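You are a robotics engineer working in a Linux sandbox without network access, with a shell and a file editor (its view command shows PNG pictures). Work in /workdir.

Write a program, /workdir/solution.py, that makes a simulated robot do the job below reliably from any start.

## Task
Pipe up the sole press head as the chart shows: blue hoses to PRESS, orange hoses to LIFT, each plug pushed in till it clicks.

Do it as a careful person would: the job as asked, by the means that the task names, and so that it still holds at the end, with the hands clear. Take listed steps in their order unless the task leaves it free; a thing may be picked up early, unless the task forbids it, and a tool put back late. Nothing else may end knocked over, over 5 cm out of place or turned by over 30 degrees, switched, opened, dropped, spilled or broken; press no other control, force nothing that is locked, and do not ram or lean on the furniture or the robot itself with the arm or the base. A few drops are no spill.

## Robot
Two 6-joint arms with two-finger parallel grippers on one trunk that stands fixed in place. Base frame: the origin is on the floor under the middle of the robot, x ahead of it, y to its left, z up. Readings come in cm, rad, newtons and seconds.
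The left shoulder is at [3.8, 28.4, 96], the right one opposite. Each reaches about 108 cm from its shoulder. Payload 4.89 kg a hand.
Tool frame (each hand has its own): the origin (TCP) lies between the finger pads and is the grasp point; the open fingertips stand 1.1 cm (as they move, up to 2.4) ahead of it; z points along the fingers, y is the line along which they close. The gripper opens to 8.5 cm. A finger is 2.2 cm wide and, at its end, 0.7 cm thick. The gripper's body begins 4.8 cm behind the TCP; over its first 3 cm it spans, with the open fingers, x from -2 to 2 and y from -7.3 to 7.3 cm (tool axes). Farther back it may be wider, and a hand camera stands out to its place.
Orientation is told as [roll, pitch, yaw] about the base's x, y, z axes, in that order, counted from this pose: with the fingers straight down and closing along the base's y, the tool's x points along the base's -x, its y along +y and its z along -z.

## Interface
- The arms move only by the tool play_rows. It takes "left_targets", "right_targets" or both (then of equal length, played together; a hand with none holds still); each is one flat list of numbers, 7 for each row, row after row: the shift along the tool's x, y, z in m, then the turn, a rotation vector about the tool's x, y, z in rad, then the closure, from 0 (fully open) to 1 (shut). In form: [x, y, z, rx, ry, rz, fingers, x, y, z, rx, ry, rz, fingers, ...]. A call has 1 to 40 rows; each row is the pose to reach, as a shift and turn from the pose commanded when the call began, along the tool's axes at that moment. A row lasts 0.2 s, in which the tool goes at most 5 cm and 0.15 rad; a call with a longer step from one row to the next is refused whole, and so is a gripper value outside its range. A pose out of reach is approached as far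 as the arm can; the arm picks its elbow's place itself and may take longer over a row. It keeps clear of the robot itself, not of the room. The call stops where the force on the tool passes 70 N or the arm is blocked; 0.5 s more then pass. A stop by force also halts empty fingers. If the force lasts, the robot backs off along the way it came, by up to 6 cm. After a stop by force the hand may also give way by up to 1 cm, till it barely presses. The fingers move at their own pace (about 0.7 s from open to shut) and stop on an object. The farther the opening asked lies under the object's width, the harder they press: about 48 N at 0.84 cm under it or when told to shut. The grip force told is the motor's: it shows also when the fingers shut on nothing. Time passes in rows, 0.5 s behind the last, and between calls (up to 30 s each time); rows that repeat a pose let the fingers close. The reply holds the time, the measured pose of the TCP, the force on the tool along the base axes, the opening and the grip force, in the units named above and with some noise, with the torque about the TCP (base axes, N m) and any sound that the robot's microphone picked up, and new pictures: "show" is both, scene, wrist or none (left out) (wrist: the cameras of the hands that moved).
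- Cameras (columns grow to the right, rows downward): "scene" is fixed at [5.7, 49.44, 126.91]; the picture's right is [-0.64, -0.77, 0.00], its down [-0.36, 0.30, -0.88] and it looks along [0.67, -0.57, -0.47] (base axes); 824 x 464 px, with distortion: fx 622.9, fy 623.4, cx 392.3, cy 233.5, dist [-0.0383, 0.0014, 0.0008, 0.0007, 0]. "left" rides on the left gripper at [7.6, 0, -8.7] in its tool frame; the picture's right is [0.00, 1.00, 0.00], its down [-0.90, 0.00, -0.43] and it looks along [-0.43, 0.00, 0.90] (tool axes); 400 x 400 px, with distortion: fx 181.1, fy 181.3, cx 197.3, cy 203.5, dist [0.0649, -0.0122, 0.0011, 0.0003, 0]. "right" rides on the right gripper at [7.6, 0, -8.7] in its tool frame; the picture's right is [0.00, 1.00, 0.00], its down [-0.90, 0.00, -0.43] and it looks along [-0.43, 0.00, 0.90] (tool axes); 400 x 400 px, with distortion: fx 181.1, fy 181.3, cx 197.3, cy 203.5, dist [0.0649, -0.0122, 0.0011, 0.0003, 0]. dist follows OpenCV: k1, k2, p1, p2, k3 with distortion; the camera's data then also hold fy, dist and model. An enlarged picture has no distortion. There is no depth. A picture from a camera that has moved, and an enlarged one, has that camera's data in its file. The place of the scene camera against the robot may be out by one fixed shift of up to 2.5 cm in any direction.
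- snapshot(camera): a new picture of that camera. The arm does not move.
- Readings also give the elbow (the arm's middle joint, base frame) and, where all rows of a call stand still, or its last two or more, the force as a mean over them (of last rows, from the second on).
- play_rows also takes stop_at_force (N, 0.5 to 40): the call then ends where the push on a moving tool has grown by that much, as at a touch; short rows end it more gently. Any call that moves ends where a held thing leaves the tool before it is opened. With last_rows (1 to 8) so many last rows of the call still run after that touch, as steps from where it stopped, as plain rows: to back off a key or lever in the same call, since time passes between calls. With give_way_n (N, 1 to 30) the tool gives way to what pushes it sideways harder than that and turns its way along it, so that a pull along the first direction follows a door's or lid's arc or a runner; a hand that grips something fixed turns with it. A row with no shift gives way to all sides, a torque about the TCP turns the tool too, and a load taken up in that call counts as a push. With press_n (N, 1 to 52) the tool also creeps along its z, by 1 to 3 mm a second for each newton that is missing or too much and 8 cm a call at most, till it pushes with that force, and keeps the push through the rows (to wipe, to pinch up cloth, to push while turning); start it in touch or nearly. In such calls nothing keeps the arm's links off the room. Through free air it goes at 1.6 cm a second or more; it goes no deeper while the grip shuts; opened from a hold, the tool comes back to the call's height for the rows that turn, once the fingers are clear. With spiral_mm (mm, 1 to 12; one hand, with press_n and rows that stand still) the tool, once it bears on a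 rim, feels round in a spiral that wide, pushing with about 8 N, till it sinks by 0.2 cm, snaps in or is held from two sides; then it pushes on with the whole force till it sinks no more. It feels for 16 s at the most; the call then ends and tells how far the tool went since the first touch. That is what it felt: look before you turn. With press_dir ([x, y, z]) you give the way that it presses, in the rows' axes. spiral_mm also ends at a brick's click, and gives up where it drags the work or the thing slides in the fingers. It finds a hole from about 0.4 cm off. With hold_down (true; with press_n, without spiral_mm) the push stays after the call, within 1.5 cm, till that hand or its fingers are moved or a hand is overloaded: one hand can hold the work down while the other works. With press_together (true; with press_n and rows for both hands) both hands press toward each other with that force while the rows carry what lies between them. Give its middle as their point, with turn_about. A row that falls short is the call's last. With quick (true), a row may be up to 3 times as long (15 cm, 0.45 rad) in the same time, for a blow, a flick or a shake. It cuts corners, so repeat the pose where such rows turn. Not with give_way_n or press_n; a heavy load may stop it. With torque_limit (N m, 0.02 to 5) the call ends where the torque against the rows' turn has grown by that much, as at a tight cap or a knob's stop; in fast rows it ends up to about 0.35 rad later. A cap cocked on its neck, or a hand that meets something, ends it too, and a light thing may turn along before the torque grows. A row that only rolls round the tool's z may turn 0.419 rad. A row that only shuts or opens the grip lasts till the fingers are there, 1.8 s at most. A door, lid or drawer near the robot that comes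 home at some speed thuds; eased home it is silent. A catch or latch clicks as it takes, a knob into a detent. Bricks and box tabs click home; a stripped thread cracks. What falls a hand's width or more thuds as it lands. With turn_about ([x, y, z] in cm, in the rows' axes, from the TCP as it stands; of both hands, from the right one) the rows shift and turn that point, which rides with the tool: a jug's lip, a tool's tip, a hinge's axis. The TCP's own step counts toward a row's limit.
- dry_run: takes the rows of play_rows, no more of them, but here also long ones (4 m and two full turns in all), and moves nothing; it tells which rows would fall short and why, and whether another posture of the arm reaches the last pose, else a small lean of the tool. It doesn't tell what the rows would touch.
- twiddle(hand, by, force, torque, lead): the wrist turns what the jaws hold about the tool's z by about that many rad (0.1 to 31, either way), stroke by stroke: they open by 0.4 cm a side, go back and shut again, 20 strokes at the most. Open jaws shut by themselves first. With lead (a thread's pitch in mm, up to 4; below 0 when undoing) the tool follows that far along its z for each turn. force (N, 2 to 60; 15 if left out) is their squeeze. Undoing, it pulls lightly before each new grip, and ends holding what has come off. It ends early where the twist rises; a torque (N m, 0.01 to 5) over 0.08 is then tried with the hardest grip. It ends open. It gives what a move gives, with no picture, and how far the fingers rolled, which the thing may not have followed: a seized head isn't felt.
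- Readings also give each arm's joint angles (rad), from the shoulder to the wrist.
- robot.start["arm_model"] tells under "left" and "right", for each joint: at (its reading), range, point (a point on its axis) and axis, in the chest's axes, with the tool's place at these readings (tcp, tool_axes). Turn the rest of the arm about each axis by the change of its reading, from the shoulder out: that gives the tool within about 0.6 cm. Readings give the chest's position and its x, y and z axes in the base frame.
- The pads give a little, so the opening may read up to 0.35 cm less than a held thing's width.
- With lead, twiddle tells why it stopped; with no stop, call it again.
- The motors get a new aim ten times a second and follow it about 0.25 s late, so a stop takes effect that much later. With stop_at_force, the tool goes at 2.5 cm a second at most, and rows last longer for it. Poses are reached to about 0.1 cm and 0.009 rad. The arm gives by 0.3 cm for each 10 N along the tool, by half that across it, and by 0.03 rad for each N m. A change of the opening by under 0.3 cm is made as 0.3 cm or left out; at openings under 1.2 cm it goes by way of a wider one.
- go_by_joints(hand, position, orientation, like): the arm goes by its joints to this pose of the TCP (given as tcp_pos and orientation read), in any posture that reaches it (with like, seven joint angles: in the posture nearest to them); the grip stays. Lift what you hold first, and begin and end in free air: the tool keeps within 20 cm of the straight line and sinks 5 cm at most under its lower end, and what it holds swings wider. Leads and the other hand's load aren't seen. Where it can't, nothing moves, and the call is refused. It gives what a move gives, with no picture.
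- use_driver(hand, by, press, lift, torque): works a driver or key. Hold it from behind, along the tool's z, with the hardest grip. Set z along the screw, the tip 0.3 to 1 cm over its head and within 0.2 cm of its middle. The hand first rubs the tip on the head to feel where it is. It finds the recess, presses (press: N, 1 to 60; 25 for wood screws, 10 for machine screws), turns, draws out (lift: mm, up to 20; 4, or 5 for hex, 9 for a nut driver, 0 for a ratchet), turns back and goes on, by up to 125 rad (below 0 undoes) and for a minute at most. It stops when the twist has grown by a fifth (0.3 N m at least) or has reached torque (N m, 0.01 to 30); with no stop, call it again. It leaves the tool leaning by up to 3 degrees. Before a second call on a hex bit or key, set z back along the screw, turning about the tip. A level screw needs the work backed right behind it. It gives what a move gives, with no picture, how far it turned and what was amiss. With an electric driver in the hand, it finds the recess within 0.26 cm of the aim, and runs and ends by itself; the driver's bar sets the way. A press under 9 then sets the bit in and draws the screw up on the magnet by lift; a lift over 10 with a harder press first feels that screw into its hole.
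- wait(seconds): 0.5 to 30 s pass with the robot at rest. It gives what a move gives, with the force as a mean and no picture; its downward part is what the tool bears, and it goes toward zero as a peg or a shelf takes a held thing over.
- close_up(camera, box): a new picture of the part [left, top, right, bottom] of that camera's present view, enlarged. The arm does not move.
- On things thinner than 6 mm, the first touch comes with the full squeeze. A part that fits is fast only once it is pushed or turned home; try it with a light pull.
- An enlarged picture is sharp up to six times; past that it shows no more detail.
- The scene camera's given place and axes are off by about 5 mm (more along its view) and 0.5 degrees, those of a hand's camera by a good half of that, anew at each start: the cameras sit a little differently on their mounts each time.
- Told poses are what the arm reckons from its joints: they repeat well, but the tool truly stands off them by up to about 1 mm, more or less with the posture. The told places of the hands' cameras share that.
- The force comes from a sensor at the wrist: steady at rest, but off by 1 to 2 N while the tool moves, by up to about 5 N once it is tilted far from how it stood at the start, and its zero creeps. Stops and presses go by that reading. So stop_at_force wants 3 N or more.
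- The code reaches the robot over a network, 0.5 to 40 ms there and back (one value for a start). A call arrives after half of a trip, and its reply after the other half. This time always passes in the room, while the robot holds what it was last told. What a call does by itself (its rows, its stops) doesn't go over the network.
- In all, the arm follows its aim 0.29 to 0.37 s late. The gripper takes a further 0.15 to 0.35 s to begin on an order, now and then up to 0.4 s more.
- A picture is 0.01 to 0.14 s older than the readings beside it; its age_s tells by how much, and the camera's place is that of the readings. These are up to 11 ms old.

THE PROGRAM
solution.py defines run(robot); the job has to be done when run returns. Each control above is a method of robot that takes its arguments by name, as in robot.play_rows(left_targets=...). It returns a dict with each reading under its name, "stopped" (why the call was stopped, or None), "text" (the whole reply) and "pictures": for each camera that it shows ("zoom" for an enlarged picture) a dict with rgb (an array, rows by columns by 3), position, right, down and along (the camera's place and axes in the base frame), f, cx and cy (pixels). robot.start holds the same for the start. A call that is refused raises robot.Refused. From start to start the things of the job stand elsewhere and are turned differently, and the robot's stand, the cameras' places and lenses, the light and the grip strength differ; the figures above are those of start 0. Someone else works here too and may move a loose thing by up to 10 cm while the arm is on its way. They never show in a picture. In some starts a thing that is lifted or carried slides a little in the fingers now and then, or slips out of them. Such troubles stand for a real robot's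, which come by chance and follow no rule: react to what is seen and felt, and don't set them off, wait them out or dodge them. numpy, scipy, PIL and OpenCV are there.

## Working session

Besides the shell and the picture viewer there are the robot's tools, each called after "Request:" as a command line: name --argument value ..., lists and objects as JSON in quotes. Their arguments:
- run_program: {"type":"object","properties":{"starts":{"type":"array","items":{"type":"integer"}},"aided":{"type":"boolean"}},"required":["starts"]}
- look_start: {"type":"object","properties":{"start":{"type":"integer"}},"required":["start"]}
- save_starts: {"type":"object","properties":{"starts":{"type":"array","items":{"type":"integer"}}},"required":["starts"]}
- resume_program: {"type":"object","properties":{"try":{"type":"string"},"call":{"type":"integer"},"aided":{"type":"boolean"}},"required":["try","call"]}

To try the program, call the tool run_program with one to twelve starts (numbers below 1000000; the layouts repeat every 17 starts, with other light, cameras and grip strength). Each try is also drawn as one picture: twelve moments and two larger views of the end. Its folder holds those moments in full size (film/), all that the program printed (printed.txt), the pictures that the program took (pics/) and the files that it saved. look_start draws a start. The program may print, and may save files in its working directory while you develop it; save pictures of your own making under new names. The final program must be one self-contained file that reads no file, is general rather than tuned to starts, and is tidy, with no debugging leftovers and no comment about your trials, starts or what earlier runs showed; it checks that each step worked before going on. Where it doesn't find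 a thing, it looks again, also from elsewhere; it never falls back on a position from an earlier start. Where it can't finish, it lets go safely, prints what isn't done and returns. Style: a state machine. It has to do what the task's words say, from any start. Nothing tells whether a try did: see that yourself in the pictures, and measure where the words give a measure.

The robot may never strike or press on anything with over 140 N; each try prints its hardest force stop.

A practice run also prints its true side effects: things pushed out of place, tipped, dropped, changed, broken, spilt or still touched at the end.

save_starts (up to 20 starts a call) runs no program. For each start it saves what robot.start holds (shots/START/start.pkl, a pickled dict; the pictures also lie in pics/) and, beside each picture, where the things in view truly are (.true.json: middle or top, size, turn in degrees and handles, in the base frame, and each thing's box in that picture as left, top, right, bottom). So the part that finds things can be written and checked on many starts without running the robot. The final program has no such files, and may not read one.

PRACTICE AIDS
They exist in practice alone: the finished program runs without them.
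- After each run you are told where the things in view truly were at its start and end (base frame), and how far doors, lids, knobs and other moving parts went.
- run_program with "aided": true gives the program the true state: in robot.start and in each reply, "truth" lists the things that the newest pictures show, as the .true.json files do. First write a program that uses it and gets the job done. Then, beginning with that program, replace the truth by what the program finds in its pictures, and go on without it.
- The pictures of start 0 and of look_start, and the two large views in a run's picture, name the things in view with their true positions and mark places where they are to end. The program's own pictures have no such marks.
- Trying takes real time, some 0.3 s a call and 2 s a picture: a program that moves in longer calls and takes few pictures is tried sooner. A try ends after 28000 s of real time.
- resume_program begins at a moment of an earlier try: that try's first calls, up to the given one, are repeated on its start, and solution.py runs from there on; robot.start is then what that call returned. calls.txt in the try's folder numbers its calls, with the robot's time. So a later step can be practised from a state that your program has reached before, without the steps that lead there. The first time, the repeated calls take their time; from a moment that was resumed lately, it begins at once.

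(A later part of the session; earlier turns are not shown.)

```bash
cd /workdir/src; cat d_rig.py e_see.py g_world.py
```

```text
# ---------------------------------------------------------------- seeing the press head

# Mouths of the sockets in the head's own frame: its origin is the middle of the row of manifold
# mouths, x runs toward the cylinders and y toward port 1.
SOCKETS = {port: (0.0, 15.4 - 4.4 * port, 0.0) for port in range(1, 7)}
SOCKETS.update({(letter, use): (x, y, 1.6) for letter, y in zip('ABC', (12.0, 0.0, -12.0))
                for use, x in (('PRESS', 9.0), ('LIFT', 17.5))})
MOUTHS = np.array(list(SOCKETS.values()))
MOUTH_OVER_BENCH = 6.1
COLOUR_OF = {'PRESS': 'blue', 'LIFT': 'orange'}
USE_OF = {colour: use for use, colour in COLOUR_OF.items()}


def flat_grid(middle, half, pitch):
    """Level grid of points around a middle; rows run along x and columns along y."""
    half = np.broadcast_to(half, 2)
    xs, ys = (np.arange(-round(h / pitch), round(h / pitch) + 1) * pitch for h in half)
    return np.stack([*np.meshgrid(xs, ys, indexing='ij'), np.zeros((len(xs), len(ys)))], -1) + middle


def roundness(image, radius, rings):
    """For each pixel, the share of the variation in a disc around it that depends on the radius alone."""
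    n = int(radius)
    r = np.hypot(*np.mgrid[-n:n + 1, -n:n + 1])
    kernels = [np.clip(1 - abs(r * rings / radius - i), 0, 1) * np.clip(radius - r, 0, 1) for i in range(rings + 1)]
    disc = sum(kernels)
    image = image - image.mean((0, 1))

    def mean(values, kernel):
        return cv2.filter2D(values, -1, (kernel / kernel.sum()).astype(np.float32))

    level_of_disc = mean(image, disc) ** 2
    between = sum(mean(image, k) ** 2 * (k.sum() / disc.sum()) for k in kernels) - level_of_disc
    total = mean(image ** 2, disc) - level_of_disc
    return between.sum(-1) / (total.sum(-1) + 60)


def find_mouth(view, guess, within=0.6):
    """The pixel at the centre of the socket mouth near a guessed place, or None."""
    pitch, radius = 0.03, 0.75
    grid = flat_grid(guess, within + radius + 2 * pitch, pitch)
    if not view.shows(flat_grid(guess, 1.0, 1.0)).all():
        return None
    edge = round(radius / pitch) + 1
    score = roundness(view.sample(grid), radius / pitch, 12)[edge:-edge, edge:-edge]
    i, j = np.unravel_index(score.argmax(), score.shape)
    if score[i, j] < 0.5 or not (0 < i < len(score) - 1 and 0 < j < len(score) - 1):
        return None
    offset = [(a - c) / (2 * (a - 2 * b + c)) for a, b, c in (score[i - 1:i + 2, j], score[i, j - 1:j + 2])]
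    return view.project(grid[i + edge, j + edge] + pitch * np.array([*offset, 0]))


def is_bare(view, mouth):
    """Whether a view shows the open mouth of a socket."""
    return find_mouth(view, mouth, 0.25) is not None


def find_head(view, heights):
    """The pose of the press head, from the pattern of round mouths in a view from above, or None."""
    pitch = 0.1
    plane = np.mean(heights)
    grid = flat_grid(view.at_height((np.array(view.rgb.shape[1::-1]) - 1) / 2, plane), 32, pitch)
    score = roundness(view.sample(grid), 0.75 / pitch, 5) * view.shows(grid)
    peaks = np.argwhere((score == ndimage.maximum_filter(score, 15)) & (score > 0.3))
    peaks = sorted(map(tuple, peaks), key=lambda ij: -score[ij])[:40]
    if len(peaks) < 8:
        return None
    pixels = view.project(np.array([grid[ij] for ij in peaks]))
    best, best_count = None, 7.0
    for z in heights:
        spots = np.array([view.at_height(pixel, z + MOUTHS[-1, 2]) for pixel in pixels])
        for a, b in itertools.permutations(spots, 2):
            if abs(np.linalg.norm(a - b) - 12) > 0.4 or angle(a - b, [0, 1, 0]) > 45:
                continue
            R = axes(UP, np.cross(a - b, UP))
            for mouth in itertools.product('AB', COLOUR_OF):
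                head = Pose(a - R @ SOCKETS[mouth], R)
                miss = np.linalg.norm(view.project(head.world(MOUTHS))[:, None] - pixels, axis=2).min(1)
                count = np.clip(1 - (miss / view.scale(a) / 0.9) ** 2, 0, 1).sum()
                if count > best_count:
                    best, best_count = head, count
    return best


def adjust(head, sightings):
    """Fit the head's pose and one camera's mount to its sightings (view, points of the head, pixels)."""
    def unpack(x):
        return Pose(head.p + x[:3], turn(x[3] * UP) @ head.R), Pose(x[4:7], turn(x[7:]))

    def misses(x):
        pose, fix = unpack(x)
        seen = [(view.project(pose.world(points), view.told @ fix) - pixels).ravel() / view.f / 0.0015
                for view, points, pixels in sightings]
        return np.concatenate(seen + [x[4:7] / 0.25, x[7:] / 0.005])

    fit = least_squares(misses, np.zeros(10), loss='soft_l1', x_scale='jac')
    return (*unpack(fit.x), 0.0015 * np.median(abs(fit.fun[:-6])))


# ---------------------------------------------------------------- seeing colours and the chart

def tint(rgb, colour):
    """How much of a hose colour each pixel has, in grey levels."""
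    r, g, b = np.moveaxis(rgb, -1, 0)
    return np.minimum(r - g, 1.5 * (g - b)) if colour == 'orange' else b - np.maximum(r, g)


def purity(rgb, colour):
    """The tint as a share of the brightness: about 0.4 on a hose and under 0.15 on the bench."""
    return tint(rgb, colour) / (rgb.max(-1) + 15)


def colour_mask(rgb, colour, least=0.22):
    return (purity(cv2.GaussianBlur(rgb, (0, 0), 0.7), colour) > least).astype(np.uint8)


def disc(diameter):
    size = max(3, int(diameter) | 1)
    return cv2.getStructuringElement(cv2.MORPH_ELLIPSE, (size, size))


def blobs(mask, least=4):
    """The pixels (column, row) of each connected part of a mask."""
    count, labels, stats, _ = cv2.connectedComponentsWithStats(mask)
    found = []
    for i in range(1, count):
        x, y, w, h, area = stats[i]
        if area >= least:
            found.append(np.argwhere(labels[y:y + h, x:x + w] == i)[:, ::-1] + np.array([x, y], float))
    return found


def long_axis(points):
    """The direction in which points spread most, and their spreads from least to most."""
    values, vectors = np.linalg.eigh(np.cov(points.T))
    return vectors[:, -1], np.sqrt(np.maximum(values, 1e-9))


def find_tiles(view):
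    """Pixels and colours of the chart's column of six numbered tiles, top one first, or None."""
    spots = []
    for colour in COLOUR_OF.values():
        mask = cv2.morphologyEx(colour_mask(view.rgb, colour), cv2.MORPH_CLOSE, disc(3))
        for blob in blobs(mask, 40):
            hull = cv2.convexHull(blob.astype(np.float32))
            moments = cv2.moments(hull)
            spread = long_axis(blob)[1]
            if moments['m00'] > 50 and spread[1] < 2 * spread[0]:
                spots.append((np.array([moments['m10'], moments['m01']]) / moments['m00'], moments['m00'], colour))
    best, best_size = None, 0
    for first, second in itertools.permutations(spots, 2):
        column, step = [first, second], second[0] - first[0]
        if not 1.0 < np.linalg.norm(step) / math.sqrt(first[1]) < 1.8:
            continue
        while len(column) < 6:
            near = min(spots, key=lambda spot: np.linalg.norm(spot[0] - column[-1][0] - step))
            if np.linalg.norm(near[0] - column[-1][0] - step) > 0.2 * np.linalg.norm(step):
                break
            step = near[0] - column[-1][0]
            column.append(near)
        sizes = [spot[1] for spot in column]
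        falls = view.ray(first[0])[2] - view.ray(column[-1][0])[2] > 0.1
        if len(column) == 6 and falls and max(sizes) < 2.2 * min(sizes) and sum(sizes) > best_size:
            best, best_size = column, sum(sizes)
    return best and [(pixel, colour) for pixel, _, colour in best]


def locate_chart(sightings):
    """From two (view, tiles): the chart's pose (at the top tile; x right, y down) and the tiles' pitch."""
    found = [crossing([(view.pose.p, view.ray(tiles[i][0])) for view, tiles in sightings]) for i in range(6)]
    if max(miss for _, miss in found) > 0.6:
        return None
    step, top = np.polyfit(range(6), [point for point, _ in found], 1)
    right = unit(np.cross(UP, step))
    return Pose(top, np.column_stack([right, unit(step), np.cross(right, unit(step))])), np.linalg.norm(step)


def read_letter(view, chart, pitch, row):
    """The letter beside a tile, told by its holes: none in a C, one in an A and two in a B."""
    across, down = np.meshgrid(np.arange(0.35, 1.5, 0.01), np.arange(-0.45, 0.45, 0.01) + row)
    grey = view.sample(chart.world(np.stack([across, down, 0 * down], -1) * pitch)).max(-1)
    grey = cv2.GaussianBlur(grey, (0, 0), 1.0)
    ink = (grey < (np.percentile(grey, 3) + np.percentile(grey, 70)) / 2).astype(np.uint8)
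    letters = [blob for blob in blobs(ink, 150) if blob[:, 0].min() > 0 and 25 < np.ptp(blob[:, 1]) < 65]
    if not letters:
        return None
    blob = min(letters, key=lambda b: b[:, 0].min()).astype(int)
    letter = np.zeros_like(ink)
    letter[blob[:, 1], blob[:, 0]] = 1
    holes = blobs((ndimage.binary_fill_holes(letter) & (letter == 0)).astype(np.uint8), 8)
    return {0: 'C', 1: 'A', 2: 'B'}.get(len(holes))


# ---------------------------------------------------------------- keeping clear

# Boxes (low corner, high corner) in the head's frame: the plate, the manifold, the cylinders and the plugs on them.
HEAD_BOXES = [((-4.9, -17.2, -6.1), (28.7, 17.2, -5.0)), ((-3.7, -14.2, -6.1), (4.6, 14.2, 0.0)),
              *(((6.0, y - 2.4, -6.1), (27.5, y + 2.4, 1.6)) for y in (-12, 0, 12)),
              *(((x - 0.8, y - 0.8, z), (x + 0.8, y + 0.8, z + 3.6)) for x, y, z in MOUTHS)]
# The card around its top tile, in tile pitches, with the prop behind it.
CHART_BOX = ((-6.1, -1.9, 0.0), (4.2, 6.0, 2.0))


def hand_balls(opening):
    """Balls (x, y, z, radius) in the tool frame that cover a hand, its camera and its wrist."""
    w = opening / 2
    balls = [(x, s * (w + 0.35), z, 0.55) for s in (-1, 1) for x in (-0.6, 0.6) for z in (1.8, 0.8, -0.3)]
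    balls += [ball for s in (-1, 1) for ball in ((0, s * (w + 1.2), -2.2, 1.5), (0, s * (w + 2.2), -4.5, 2.0),
                                                 (0, s * 4, -7.5, 2.6))]
    balls += [(0, 0, -7, 2.5), (0, 0, -10, 4), (0, 0, -14, 4.2), (0, 0, -19, 4.5), (0, 0, -24, 6),
              (8.3, 0, -10, 2.7), (5, 0, -12.5, 2), (-5.2, 0, -12.5, 2.8)]
    return np.array(balls, float)


def sides_of(link):
    """From which sides (1 is left) a hand can come to a link's inlet; away from the link's port first."""
    port, inlet = (SOCKETS[socket][1] for socket in link)
    return [np.sign(inlet)] if inlet else [-np.sign(port), np.sign(port)]


def in_way(link, inlet, side):
    """Whether the arch of a link stands where a hand comes to an inlet from a side."""
    arch = np.linspace(*(SOCKETS[socket] for socket in link), 9)[1:-1] - SOCKETS[inlet]
    return bool(np.any((abs(arch[:, 0]) < 5) & (side * arch[:, 1] > -1.5)))


def box_distance(points, box):
    low, high = np.array(box)
    beyond = np.maximum(low - points, points - high)
    return np.linalg.norm(np.maximum(beyond, 0), axis=-1) + np.minimum(beyond.max(-1), 0)


def behind_box(eye, points, box):
    """Which points a box hides from an eye, or holds; all in the box's frame."""
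    with np.errstate(divide='ignore', invalid='ignore'):
        low, high = ((np.array(corner) - eye) / (points - eye) for corner in box)
    enter, leave = np.minimum(low, high).max(-1), np.maximum(low, high).min(-1)
    return (enter < leave) & (enter < 1) & (leave > 0)


class World:
    """The fixed things: the press head, the bench under it and the chart."""

    def __init__(self, head):
        self.head = head
        self.bench = head.p[2] - MOUTH_OVER_BENCH
        self.solids = [(head, box) for box in HEAD_BOXES]

    def add_chart(self, chart, pitch):
        self.solids.append((chart, np.array(CHART_BOX) * pitch))

    def at(self, x, y, height):
        """A place given along the head's axes and over the bench."""
        return self.head.world([x, y, height - MOUTH_OVER_BENCH])

    def over_head(self, point):
        return bool(box_distance(self.head.local(point) * [1, 1, 0] - 5.5 * UP, HEAD_BOXES[0]) < 2)

    def hidden(self, view, points):
        """Which points a hand's camera can't see, for its own fingers or for the fixed things."""
        rays = points - view.pose.p
        rays /= np.linalg.norm(rays, axis=-1, keepdims=True)
        hidden = np.zeros(points.shape[:-1], bool)
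        for middle, radius in view.blockers:
            way = middle - view.pose.p
            hidden |= rays @ way > math.sqrt(way @ way - radius ** 2)
        for pose, box in self.solids:
            hidden |= behind_box(pose.local(view.pose.p), pose.local(points), np.array(box) + [[-0.3], [0.3]])
        return hidden

    def clearance(self, pose, opening):
        """The gap between a hand and the fixed things; the fingers may come down on the bench."""
        balls = hand_balls(opening)
        points, radius = pose.world(balls[:, :3]), balls[:, 3]
        gaps = [box_distance(solid.local(points), box) - radius for solid, box in self.solids]
        return min(np.min(gaps), np.min((points[:, 2] - radius - self.bench)[radius > 1]))
```

```bash
cd /workdir/src; cat f_plug.py
```

```text
# ---------------------------------------------------------------- seeing plugs

# A plug's pose is the middle of its hexagonal body, with z toward the tip of its stem.
HALF_BODY, STEM = 1.3, 1.4
TIP = np.array([0, 0, HALF_BODY + STEM])
HOSE_LENGTH = 33.0

# A well-taken plug is slanted from the fingers toward the camera's side; GRIP is its pose in the tool frame.
SLANT = 42.0
FINGER_CORNER = np.array([1.1, 0, 2.35])
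GRIP = Pose(FINGER_CORNER, turn([0, math.radians(SLANT), 0])) @ Pose([-0.2, 0, -0.9], np.eye(3))


def plug_profile(away, radius, pitch):
    """Weights over the picture of a plug whose axis runs down the rows and leads away from the eye by a sine.

    They are for its colour, for its edges across the rows and for those across the columns.
    """
    half = np.round(np.array([1.0, 2.9]) / pitch).astype(int)
    around = np.linspace(0, 2 * math.pi, 40)

    def solid(*sections):
        points = np.vstack([np.column_stack([r * np.cos(around), z * math.sqrt(1 - away ** 2) + r * flat * np.sin(around)])
                            for z, r, flat in sections])
        mask = np.zeros(4 * (2 * half[::-1] + 1), np.uint8)
        cv2.fillConvexPoly(mask, cv2.convexHull(np.int32(4 * (points / pitch + half + 0.5))), 1)
        return cv2.resize(np.float32(mask), None, fx=0.25, fy=0.25, interpolation=cv2.INTER_AREA)

    stem = solid((HALF_BODY, 0.27, away), (TIP[2] - 0.27, 0.27, 1))
    body = solid((-HALF_BODY, radius, away), (HALF_BODY, radius, away))
    ferrule = solid((-HALF_BODY - 0.8, 0.42, away), (-HALF_BODY, 0.5, away))
    coloured = body * (1 - (ferrule if away > 0 else stem))
    whole = np.max([stem, body, ferrule], 0)
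    return [coloured * pitch ** 2] + [np.maximum(*(abs(np.gradient(mask, axis=axis)) for mask in (whole, coloured))) * pitch
                                      for axis in (0, 1)]


def edge_crests(rgb):
    """How far each pixel is the crest of an edge across the rows, and of one across the columns: 0 to 1."""
    smooth = cv2.GaussianBlur(rgb, (0, 0), 1.0)
    slopes = [np.linalg.norm(np.gradient(smooth, axis=axis), axis=-1) for axis in (0, 1)]
    highest = cv2.dilate(np.hypot(*slopes), disc(7))
    return [(slope / (highest + 1.5)) ** 2 for slope in slopes]


def match_plug(view, colour, guess, reach, swing, hidden=None):
    """Shift a plug across a view by up to `reach`, and turn it by up to `swing` degrees, to where it fits best.

    Gives its pose and a score, which is about the length of outline that fits.
    """
    pitch = max(0.03, 0.6 / view.scale(guess.p))
    sight = unit(guess.p - view.pose.p)
    facing = axes(sight, np.cross(guess.R[:, 2], sight))
    profiles = [plug_profile(sight @ guess.R[:, 2], radius, pitch) for radius in (0.71, 0.78)]
    steps = round(reach / pitch)
    rows, columns = (np.arange(-steps - size // 2, steps + size // 2 + 1) for size in profiles[0][0].shape)
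    flat = pitch * np.stack([*np.meshgrid(columns, rows), np.zeros((len(rows), len(columns)))], -1)

    def fit(degrees):
        turned = turn(math.radians(degrees) * sight)
        plane = Pose(guess.p, turned @ facing)
        points = plane.world(flat)
        rgb = view.sample(points)
        seen = view.shows(points) & ~(hidden(points) if hidden else np.False_)
        clues = [np.clip(purity(rgb, colour) / 0.1 - 2, -1, 1)] + [crest - 0.2 for crest in edge_crests(rgb)]
        score = np.max([sum(cv2.matchTemplate(np.float32(clue * seen), np.float32(weights), cv2.TM_CCORR)
                            for clue, weights in zip(clues, profile)) for profile in profiles], 0)
        row, column = np.unravel_index(score.argmax(), score.shape)
        return score.max(), degrees, Pose(plane.world(pitch * np.array([column - steps, row - steps, 0])), turned @ guess.R)

    best = max(map(fit, np.arange(-swing, swing + 1, 4)), key=lambda found: found[0])
    score, _, plug = max(map(fit, best[1] + np.arange(-3, 3.1, 0.75)), key=lambda found: found[0])
    return plug, score


def fit_plug(views, colour, guess, swing):
    """A plug's pose by several views, the worst view's score, and how far the views disagree on its place."""
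    plugs, scores = zip(*(match_plug(view, colour, guess, 0.7, swing) for view in views))
    rays = [(view.pose.p, unit(plug.p - view.pose.p)) for view, plug in zip(views, plugs)]
    middle, miss = crossing(rays)
    across = np.array([np.cross(way, plug.R[:, 2]) for (_, way), plug in zip(rays, plugs)])
    axis = np.linalg.solve(across.T @ across + 0.005 * np.eye(3), guess.R[:, 2])
    return Pose(middle, axes(axis, guess.R[:, 0])), min(scores), miss


def plug_blobs(view, colour, near):
    """The middles of the patches of a hose colour that are as thick and as large as a plug near a place."""
    scale = view.scale(near)
    mask = cv2.morphologyEx(colour_mask(view.rgb, colour), cv2.MORPH_OPEN, disc(0.85 * scale))
    return [blob.mean(0) for blob in blobs(mask, scale ** 2) if len(blob) < 12 * scale ** 2]


def find_hanging_plug(views, colour, near, within, floor):
    """The lowest plug that two views show hanging at rest around a place and over a floor, or None."""
    places = [crossing([(view.pose.p, view.ray(pixel)) for view, pixel in zip(views, pair)])
              for pair in itertools.product(*(plug_blobs(view, colour, near) for view in views))]
    for middle, miss in sorted(places, key=lambda place: place[0][2]):
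        if miss > 0.4 or middle[2] < floor or np.linalg.norm(middle - near) > within:
            continue
        plug = Pose(middle, TOOL_ZERO)
        for swing in (64, 12, 4):
            plug, score, miss = fit_plug(views, colour, plug, swing)
        DBG.log('  candidate', plug.p - near, plug.R[:, 2], score, miss)
        if score > 4.5 and miss < 0.2:
            return plug
    return None


def gauge_plug(view, colour, tool, opening):
    """Where a held plug sits in the tool frame, by what a view from the side shows of it past the finger, or None."""
    eye = tool.local(view.pose.p)
    low, high = np.sort(np.sign(eye[1]) * (opening / 2 + np.array([-0.05, 0.8])))
    finger = ((-FINGER_CORNER[0] - 0.12, low, -8), (FINGER_CORNER[0] + 0.12, high, FINGER_CORNER[2] + 0.12))
    plug, score = match_plug(view, colour, tool @ GRIP, 1.6, 28,
                             lambda points: behind_box(eye, 2 * tool.local(points) - eye, finger))
    DBG.raw = score
    if score < 1.55:
        return None
    rays = tool.local(plug.world([[0, 0, HALF_BODY], TIP])) - eye
    shoulder, tip = eye - rays * eye[1] / rays[:, 1:2]
    return Pose(shoulder - HALF_BODY * unit(tip - shoulder), axes(tip - shoulder, GRIP.R[:, 0]))


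# ---------------------------------------------------------------- seeing hoses on the bench

class Spot:
    """A place on a lying hose where it could be taken.

    `way` runs along the hose toward its longer part, which is `length` long from here.  `doubt` is 0 where the
    whole hose is in sight, and grows as less of it is.
    """

    def __init__(self, colour, place, way_in_picture, thick, length, doubt):
        self.colour, self.place, self.way = colour, place, np.array([*way_in_picture[::-1], 0])
        self.thick, self.length, self.doubt = thick, length, doubt


def walk_along(blob, starts):
    """For each pixel of a blob, the steps that lead to it inside the blob from the nearest of the starts."""
    index = tuple((blob - blob.min(0)).astype(int).T[::-1])
    ahead, front = np.zeros((2, *np.ptp(blob, axis=0).astype(int)[::-1] + 1), np.uint8)
    ahead[index], front[index] = 1, starts
    steps = np.zeros(ahead.shape)
    for shape in itertools.cycle((disc(3), np.ones((3, 3), np.uint8))):
        if not front.any():
            return steps[index]
        ahead -= front
        steps += ahead
        front = cv2.dilate(front, shape) & ahead


class Bench:
    """A view laid flat on the bench top, with the hoses that lie there."""

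    PITCH = 0.1

    def __init__(self, view, middle, half, hidden):
        self.grid = flat_grid(middle + 0.45 * UP, half, self.PITCH)
        self.top = middle[2]
        self.rgb = view.sample(self.grid)
        self.seen = view.shows(self.grid) & ~hidden(view, self.grid)
        self.masks, self.thick = {}, {}
        for colour in COLOUR_OF.values():
            self.masks[colour], self.thick[colour] = self.masks_of(colour)
        self.taken = sum(self.masks.values()) > 0

    def masks_of(self, colour):
        """Where a colour lies, and where there is as much of it as on a plug."""
        cm = 1 / self.PITCH
        pure = purity(cv2.GaussianBlur(self.rgb, (0, 0), 0.7), colour)
        base = np.median(pure[self.seen])
        mask = ((pure > np.maximum((base + cv2.dilate(pure, disc(cm))) / 2, 0.2)) & self.seen).astype(np.uint8)
        if not mask.any():
            return mask, mask
        full = np.percentile(pure[mask > 0], 97)
        amount = cv2.GaussianBlur(np.maximum(pure - base, 0) * self.seen, (0, 0), 0.6 * cm) / (full - base)
        core = cv2.dilate((amount > 0.56).astype(np.uint8), disc(1.9 * cm))
        return mask, cv2.morphologyEx(mask & core, cv2.MORPH_OPEN, disc(1.1 * cm))

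    def place(self, pixel):
        return self.grid[0, 0] + self.PITCH * np.array([pixel[1], pixel[0], 0])

    def spots(self, colour):
        """Places to take the hoses of a colour."""
        cm = 1 / self.PITCH
        mask = self.masks[colour]
        plugs = [blob for blob in blobs(self.thick[colour], 2.6 * cm * cm) if len(blob) < 14 * cm * cm]
        bodies = np.zeros_like(mask)
        for blob in plugs:
            bodies[tuple(blob.astype(int).T[::-1])] = 1
        gaps = cv2.distanceTransform(1 - bodies, cv2.DIST_L2, 3) / cm
        found = []
        for tube in blobs(mask & (gaps > 0.35), 0.6 * cm * cm):
            index = tuple(tube.astype(int).T[::-1])
            ends = []
            for blob in plugs:
                off = tube - blob.mean(0)
                distance = np.linalg.norm(off, axis=1)
                stub = unit(off[distance < distance.min() + 0.8 * cm].mean(0))
                if distance.min() < 2.9 * cm and len(blob) < 8 * cm * cm and abs(stub @ long_axis(blob)[0]) > 0.88:
                    ends.append((blob.mean(0), stub))
            plugged = gaps[index].min() < 1.6
            along = walk_along(tube, gaps[index] < max(gaps[index].min() + 0.3, 1.2 * plugged)) / cm
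            doubt = 0 if len(ends) == 2 and along.max() > 0.3 * HOSE_LENGTH else 1 if plugged else 3
            found += [Spot(colour, self.place(middle) + 0.25 * UP, way, True, HOSE_LENGTH, doubt) for middle, way in ends]
            found += self.spots_along(colour, tube, along, doubt)
        return found

    def spots_along(self, colour, tube, along, doubt):
        """Places to take a stretch of tube, given how far along it each pixel is from a plug."""
        cm = 1 / self.PITCH
        index = tuple((tube - tube.min(0)).astype(int).T[::-1])
        mask = np.zeros(np.ptp(tube, axis=0).astype(int)[::-1] + 1, np.uint8)
        found = []
        for s in np.arange(2.5, min(along.max() - 1, HOSE_LENGTH / 2), 1.5):
            mask[index] = abs(along - s) < 0.4
            for piece in blobs(mask, 0.25 * cm * cm):
                middle = piece.mean(0) + tube.min(0)
                near = np.linalg.norm(tube - middle, axis=1) < 1.3 * cm
                way, spread = long_axis(tube[near])
                if spread[0] < 0.36 * cm:
                    way = way * np.sign((tube[near] - middle) @ way @ (along[near] - s))
                    found.append(Spot(colour, self.place(middle) - 0.15 * UP, way, False, HOSE_LENGTH - 2 - s, doubt))
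        return found

    def has(self, spot):
        """Whether a spot's colour is still at its place, or that place is hidden."""
        i, j = np.round((spot.place - self.grid[0, 0])[:2] / self.PITCH).astype(int)
        return bool((self.masks[spot.colour] | ~self.seen)[i - 2:i + 3, j - 2:j + 3].any())

    def room(self, spot):
        """How far to both sides of a spot the bench is bare for the fingers, from its middle."""
        aside = np.cross(UP, spot.way)
        own = 1.2 if spot.thick else 0.75
        for distance in np.arange(own, 3.5, 0.1):
            points = spot.place + np.array([s * distance * aside + t * spot.way
                                            for s in (-1, 1) for t in np.arange(-1.3, 1.31, 0.1)])
            i, j = np.round((points - self.grid[0, 0])[:, :2] / self.PITCH).astype(int).T
            inside = (i >= 0) & (j >= 0) & (i < self.taken.shape[0]) & (j < self.taken.shape[1])
            if not inside.all() or self.taken[i, j].any():
                return distance
        return 3.5
```

```bash
cd /workdir/src; sed -n 1,330p h_job.py
```

```text
# ---------------------------------------------------------------- the job

TROUBLES_ALLOWED = 12   # for one hose
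REPAIRS_ALLOWED = 3


class Job(Body):
    """The state machine: each state is a method that returns the next state, or None at the end."""

    def __init__(self, robot):
        super().__init__(robot)
        self.world = None
        self.todo = []          # links (port, (cylinder, use)) that are still to be made
        self.done = []
        self.link = None        # the link in the making, once both hands hold a plug
        self.plugged = []       # its ends (hand, socket, heading) that are home
        self.colour = None      # the colour of the hose in hand
        self.span = None        # its length from the holder's grip to the farther plug
        self.station = None     # where its free plug is hung to be taken
        self.near = self.left   # the hand on that side
        self.failed_spots = []
        self.troubles = 0
        self.repairs = 0
        self.inspected = 0      # how many sounds had been heard at the last inspection

    def parked(self, hand):
        return Pose([52, hand.side * 36, 110], TOOL_ZERO)

    def heading(self, hand):
        """The way a hand faces when it holds a hose over the station."""
        return self.near.side * (-55 if hand is self.near else 48)

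    def next_link(self, colour):
        """(count, link): the link of a colour whose arch will be least often in a hand's way."""
        counts = [(sum(in_way(link, later[1], side) for later in self.todo if later != link for side in sides_of(later)), link)
                  for link in self.todo if COLOUR_OF[link[1][1]] == colour]
        return min(counts, key=lambda count: (count[0], abs(SOCKETS[count[1][1]][1])))

    # -- finding the head and reading the chart

    def survey(self):
        """Find the head from above."""
        for hand in self.hands:
            hand.opening = 8.5
        for x, y in ((68, 3), (60, -8), (76, 10), (60, 14), (76, -12)):
            self.go({self.left: self.left.eye_at([x, y, 110], leaning(0, 8)), self.right: self.parked(self.right)})
            view = self.look(self.left, [[x - 6, y + 17, 80], [x + 28, y - 23, 80]], tag='over')
            head = find_head(view, np.arange(70, 92, 1.0))
            if head:
                DBG.log('head', head.p)
                self.world = World(head)
                return self.calibrate
        raise Trouble('the press head is not in sight')

    def calibrate(self):
        """Fit each hand's camera, and the head's place as that arm tells it, to the mouths seen from three sides."""
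        at = self.world.at
        for hand in self.hands:
            s, shift = hand.side, self.troubles % 3
            views = []
            for eye, R in ((at(6, s * 24, 30), leaning(-s * 80, 32)), (at(0, s * 3, 32), leaning(0, 12)),
                           (at(-12, s * 2, 27), leaning(0, 32))):
                self.go({hand: hand.eye_at(eye + shift, R), self.other(hand): self.parked(self.other(hand))})
                views.append(self.look(hand, self.world.head.world(MOUTHS), 1.5, tag='cal'))
            hand.head = self.world.head
            for within in (0.9, 0.4):
                sightings = []
                for view in views:
                    view.pose = view.told @ hand.fix
                    pixels = [find_mouth(view, mouth, within) for mouth in hand.head.world(MOUTHS)]
                    seen = [i for i, pixel in enumerate(pixels) if pixel is not None]
                    if len(seen) < 4:
                        return self.again(self.survey, 'too few mouths are in sight')
                    sightings.append((view, MOUTHS[seen], np.array([pixels[i] for i in seen])))
                hand.head, hand.fix, miss = adjust(hand.head, sightings)
            DBG.log('cal', hand.name, [len(x[1]) for x in sightings], hand.head.p, hand.fix.p, np.degrees(turn_vector(hand.fix.R)), miss * 1000)
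            if miss > 0.002:
                return self.again(self.survey, 'the mouths do not fit the head')
        self.world = World(self.left.head.toward(self.right.head, 0.5))
        return self.read_chart

    def read_chart(self):
        """Read from the chart's list which port goes to which cylinder, and in which colour."""
        at = self.world.at
        sightings = []
        for hand, y, height in ((self.right, -12, 36), (self.left, 12, 36), (self.right, -22, 30), (self.left, 22, 30),
                                (self.right, 0, 42), (self.left, 0, 28)):
            other = self.other(hand)
            self.go({hand: hand.eye_at(at(2, y, height), leaning(0, 52)), other: self.parked(other)})
            view = self.look(hand, [at(40, 26, 10), at(40, -30, 10)], tag='chart')
            tiles = find_tiles(view)
            if not tiles:
                continue
            found = [locate_chart([earlier, (view, tiles)]) for earlier in sightings]
            sightings.append((view, tiles))
            for chart, pitch in filter(None, found):
                view = self.look(hand, chart.world(np.array([[0, 0, 0], [1.5, 5, 0]]) * pitch), 2.5, tag='list')
                links = [(row + 1, (read_letter(view, chart, pitch, row), USE_OF[tiles[row][1]])) for row in range(6)]
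                DBG.log('chart', chart.p, links)
                if {inlet for _, inlet in links} == set(SOCKETS) - set(range(1, 7)):
                    self.world.add_chart(chart, pitch)
                    self.todo, self.troubles = links, 0
                    self.go({hand: self.parked(hand)})
                    return self.find
        raise Trouble('the chart cannot be read')

    # -- picking a hose off the bench

    def grasps(self, hand, spot, room):
        """(cost, tool pose, opening) of the ways to take a spot."""
        opening = min(3.2, 2 * (room - 0.9))
        if opening < (2.3 if spot.thick else 1.3):
            return
        out = unit((spot.place - hand.arm.base) * [1, 1, 0])
        failures = sum(np.linalg.norm(spot.place - place) < 1.5 for place in self.failed_spots)
        for lean, sign in itertools.product((0, 8, 15, 22, 32, 42), (-1, 1)):
            R = axes(-UP + math.tan(math.radians(lean)) * out, sign * spot.way)
            roll = abs(R[2, 1])
            if roll > (0.38 if spot.thick else 0.12):
                continue
            low = roll * (opening / 2 + 0.7) + abs(R[2, 0]) * 1.1
            tip = spot.place + R[:, 2] * (self.world.bench + low - spot.place[2]) / R[2, 2]
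            pose = Pose(tip - FINGER_CORNER[2] * R[:, 2], R)
            if not all(hand.arm.reaches(p) for p in (pose, pose.back(9))):
                continue
            if self.world.clearance(pose, opening) < 0.5:
                continue
            cost = (12 * spot.doubt + 0.8 * (HOSE_LENGTH - spot.length) + 3 * (not spot.thick) + 0.15 * lean + 8 * roll
                    + (sign > 0) + 2 * (3.2 - opening) + 15 * failures)
            yield cost, pose, opening

    def options(self, hand, bench, colours):
        """(cost, hand, spot, tool pose, opening) of all the ways to take a hose that lies on a stretch of bench."""
        return [(cost + 5 * self.next_link(colour)[0], hand, spot, pose, opening)
                for colour in colours for spot in bench.spots(colour)
                for cost, pose, opening in self.grasps(hand, spot, bench.room(spot))]

    def find(self):
        """Look over the bench on both sides and choose the hose that is easiest to take."""
        if not self.todo or self.heard('pop', self.inspected):
            return self.inspect
        if len(self.done) >= DBG.limit: return None
        self.link, self.plugged = None, []
        colours = {COLOUR_OF[use] for _, (_, use) in self.todo}
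        at = self.world.at
        options = []
        for hand in self.hands:
            hand.opening = 8.5
        for enough, x, y in ((10, -3, 34), (16, 11, 34), (math.inf, 4, 46), (math.inf, 18, 26), (math.inf, -10, 24)):
            self.go({hand: hand.eye_at(at(x, hand.side * y, 36), leaning(0, 14)) for hand in self.hands})
            for hand in self.hands:
                s = hand.side
                view = self.look(hand, [at(x - 7, s * (y - 19), 0), at(x + 32, s * y, 0), at(x - 7, s * (y + 19), 0)], tag='bench')
                options += self.options(hand, Bench(view, at(x + 14, s * y, 0), 25, self.world.hidden), colours)
            if options and min(option[0] for option in options) < enough:
                cost, self.near, self.spot, self.grasp, self.near.opening = min(options, key=lambda option: option[0])
                DBG.log('pick', self.spot.colour, self.near.name, cost, self.spot.place, self.spot.thick, self.spot.length, self.grasp.R[:, 2])
                return self.pick
        self.troubles += TROUBLES_ALLOWED // 3
        raise Trouble('no hose is in sight and in reach')

    def pick(self):
        """Look again from close by, then pinch the hose off the bench."""
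        hand, spot = self.near, self.spot
        high = Pose(hand.aim.p, self.grasp.R)
        self.move({hand: hand.way_to(high) + [self.grasp.back(9)],
                   self.other(hand): self.parked(self.other(hand))})
        view = self.look(hand, spot.place, 8, tag='pick')
        bench = Bench(view, spot.place * [1, 1, 0] + self.world.bench * UP, 11, self.world.hidden)
        same = [option for option in self.options(hand, bench, [spot.colour])
                if option[2].thick == spot.thick and np.linalg.norm(option[2].place - spot.place) < 1.5
                and abs(option[3].R[:, 0] @ self.grasp.R[:, 0] - 1) < 0.1]
        DBG.log('  near', [(o[0], o[2].place) for o in same][:3], spot.way)
        if same:
            _, _, _, self.grasp, hand.opening = min(same, key=lambda option: option[0])
        elif not bench.has(spot):
            raise Trouble('the hose is no longer there')
        self.failed_spots.append(spot.place)
        down = self.grasp.R[:, 2]
        self.move({hand: self.grasp.back(2)})
        self.move({hand: self.grasp.back(-0.6)}, step=0.3, stop_at_force=4)
        DBG.log('  touch', (hand.pose.p - self.grasp.p) @ down, self.reply['stopped'] is not None, hand.force)
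        if (hand.pose.p - self.grasp.p) @ down < -0.5:
            raise Trouble('a finger came down on something')
        self.move({hand: hand.pose.shifted(0.15 * UP)})
        self.fingers(hand, 0)
        DBG.log('  width', hand.width, hand.force)
        if not (1.2 < hand.width < 1.8 if spot.thick else 0.25 < hand.width < 0.9):
            self.fingers(hand, 2.5)
            raise Trouble('the fingers missed the hose')
        hand.hold = 'flipped' if self.grasp.R[:, 0] @ spot.way > 0 else 'flat'
        self.colour, self.span = spot.colour, spot.length
        self.failed_spots.pop()
        self.station = self.choose_station()
        self.move({hand: hand.aim.shifted(14 * UP - 8 * down * [1, 1, 0])}, step=2.5)
        return self.hang

    def choose_station(self):
        """A place beside the head that both hands reach."""
        far = self.other(self.near)
        for x in range(8, -3, -1):
            station = self.world.at(x, self.near.side * 28, 8)
            if far.arm.reaches(Pose(station, leaning(self.heading(far), SLANT - 4)), 6):
                break
        return station

    # -- passing the hose between the hands

    def hanging(self, hand, drop):
        """The tool pose at which a hose drops so far from a hand to the station, curving away from that hand."""
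        way = level(self.near.side * (-55 if hand is self.near else 70))
        for tilt in range(15, 60, 5):
            pose = Pose(self.station - 7 * way + drop * UP, hand.leading(self.heading(hand), tilt))
            if hand.arm.reaches(pose, 2.5):
                break
        return pose

    def hang(self):
        """Lift the hose clear with the one hand that holds it, and let it hang over the station."""
        hand = next(hand for hand in self.hands if hand.hold)
        goal = self.hanging(hand, self.span - (6 if hand.plug else 2.5))
        among_hoses = self.world.over_head(hand.aim.p)
        if among_hoses:
            self.feel(hand, hand.aim.back(max(self.world.head.p[2] + 15 - hand.aim.p[2], 1)), 12)
        height = max(goal.p[2], self.world.bench + 32) + 8 * among_hoses
        rising = (Pose(hand.aim.toward(goal, part).p, axes((1 - part) * hand.aim.R[:, 2] + part * goal.R[:, 2], hand.aim.R[:, 0]))
                  for part in np.arange(0, 1.01, 0.1))
        way = [pose for pose in (pose.at_level(height) for pose in rising) if hand.arm.reaches(pose, 2.5)][:1]
        if among_hoses and way:
            self.feel(hand, way.pop(), 12)
        over = goal.at_level(height) if hand.arm.reaches(goal.at_level(height), 2.5) else goal
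        self.move({hand: [*way, *hand.way_to(over, *way), goal]}, step=2.5)
        return self.take

    def sight_plug(self, hand, heading, margin):
        """The lowest plug that hangs at rest near the station, with the two views that show it, or None."""
        views = []
        for aside, height in ((9, 19), (-9, 19), (8, 23), (-7, 16)):
            eye = self.station - 27 * level(heading) + aside * level(heading + 90) * self.near.side + height * UP
            self.go({hand: hand.eye_at(eye, leaning(heading, 42))})
            if not views:
                self.wait(4.5)
            views = views[-1:] + [self.look(hand, self.station, margin, tag='hang')]
            if len(views) > 1:
                plug = find_hanging_plug(views, self.colour, self.station, margin + 4, self.world.bench + 2)
                if plug:
                    return plug, views
        return None

    def grip_on(self, hand, plug, heading):
        """The tool pose that takes a hanging plug clear of its hose and nearest to a heading, or None."""
        hose = plug.world([0, 0, -4]) + np.arange(0, 20)[:, None] * UP
        balls = hand_balls(hand.opening)
        balls = balls[balls[:, 2] < -6]
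        for aside in (0, 15, -15, 30, -30, 50, -50, 70, -70):
            R = axes(plug.R[:, 2], -level(heading)) @ turn([0, 0, math.radians(aside)])
            pose = Pose(plug.p, R) @ GRIP.inverse()
            gaps = np.linalg.norm(pose.local(hose)[:, None] - balls[:, :3], axis=2) - balls[:, 3]
            way = [pose.shifted(back * (R[:, 0] + 0.2 * UP)) for back in (0, 5, 9)]
            if gaps.min() > 1.2 and all(hand.arm.reaches(p) and self.world.clearance(p, hand.opening) > 0.5 for p in way):
                return pose
        return None

    def take(self):
        """Take the hanging plug with the free hand, in the grip that plugs it in."""
        holder = next(hand for hand in self.hands if hand.hold)
        hand = self.other(holder)
        heading = self.near.side * (-20 if hand is self.near else 48)
        hand.opening = 4.5
        for attempt in range(4):
            plug, views = self.sight_plug(hand, heading, 13 + 3 * attempt) or (None, None)
            off = plug.p - self.station if plug else np.array([0, 0, (-5, 10, -5, 0)[attempt]])
            grip = plug and np.linalg.norm(off[:2]) < 7 and -3 < off[2] < 8 and self.grip_on(hand, plug, heading)
            if grip:
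                break
            shifts = [-off * [part, part, 1] + 2 * attempt * UP * (plug is not None) for part in (1, 0.7, 0.4, 0)]
            shifts = [shift for shift in shifts if holder.arm.reaches(holder.aim.shifted(shift))]
            brush_bench = [holder.aim.shifted(-9 * UP)] if attempt and not plug else []
            if shifts:
                self.move({holder: brush_bench + [holder.aim.shifted(shifts[0])]}, step=1.0)
        else:
            self.lay_down()
            raise Trouble('the hanging plug cannot be taken')
        back = (grip @ GRIP).R[:, 0]
        self.move({hand: hand.way_to(grip.shifted(9 * back + 2 * UP)) + [grip.shifted(5 * back + UP)]})
        for _ in range(3):
            better, score, miss = fit_plug(views + [self.look(hand, plug.p, 3.5, tag='pre')], self.colour, plug, 8)
            DBG.log('  pre', better.p - plug.p, better.R[:, 2], score, miss, 'tilt', angle(grip.R[:, 2], -UP), 'aside', angle(back * [1, 1, 0], -level(heading)))
            if score > 3.5 and miss < 0.25:
                break
            self.wait(1.3)
        else:
            raise Trouble('the hanging plug does not keep still')
        self.move({hand: Pose(better.p, axes(better.R[:, 2], back)) @ GRIP.inverse()}, step=1.5)
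        self.look(hand, better.p, 3.5, tag='at')
        self.fingers(hand, 0)
        if not 1.2 < hand.width < 1.8:
            self.fingers(hand, 4.5)
            raise Trouble('the fingers missed the plug')
        hand.hold, hand.plug = 'upright', GRIP
        self.look(hand, better.p, 3.5, tag='held'); DBG.gauge(self, hand, None)
        DBG.log('  drop', holder.pose.p - better.p)
        if not holder.plug:
            self.span = min(np.linalg.norm(holder.pose.p - better.p) + 2, HOSE_LENGTH)
        return self.carry if holder.plug else self.pass_over

    def pass_over(self):
        """One hand lifts its plug; the other lowers its end to where it will hang, and lets go."""
        keeper = max(self.hands, key=lambda hand: (hand.plug is not None, hand is not self.near))
        old = self.other(keeper)
        heading = self.heading(old)
        span = self.span
        high = self.hanging(keeper, span - 6)
        aside = Pose(self.station - 13 * level(heading) + 0.4 * span * UP, old.aim.R)
        low = Pose(self.station - (2 + (HOSE_LENGTH - span) / 3) * level(heading) + 5 * UP,
                   old.leading(heading, 35 if old.hold == 'upright' else 60))
        first = aside.at_level(min(old.aim.p[2], self.station[2] + span - 12))
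        self.move({old: [first, aside, low], keeper: [keeper.aim.shifted(3 * UP), high]}, step=2.5)
        DBG.scene(self, 'pass')
        self.fingers(old, 4.5)
        self.span = HOSE_LENGTH
        self.move({old: old.aim.back(7)})
        return self.hang if span < HOSE_LENGTH - 3 else self.take

    def lay_down(self):
        """Lower the hose to the bench at the station, unless it is plugged in, and let it go."""
        holders = [hand for hand in self.hands if hand.hold]
        if holders and not self.plugged:
            lows = {hand: Pose(self.station - 6 * level(self.heading(hand)) * (len(holders) - 1) - UP, hand.aim.R)
```

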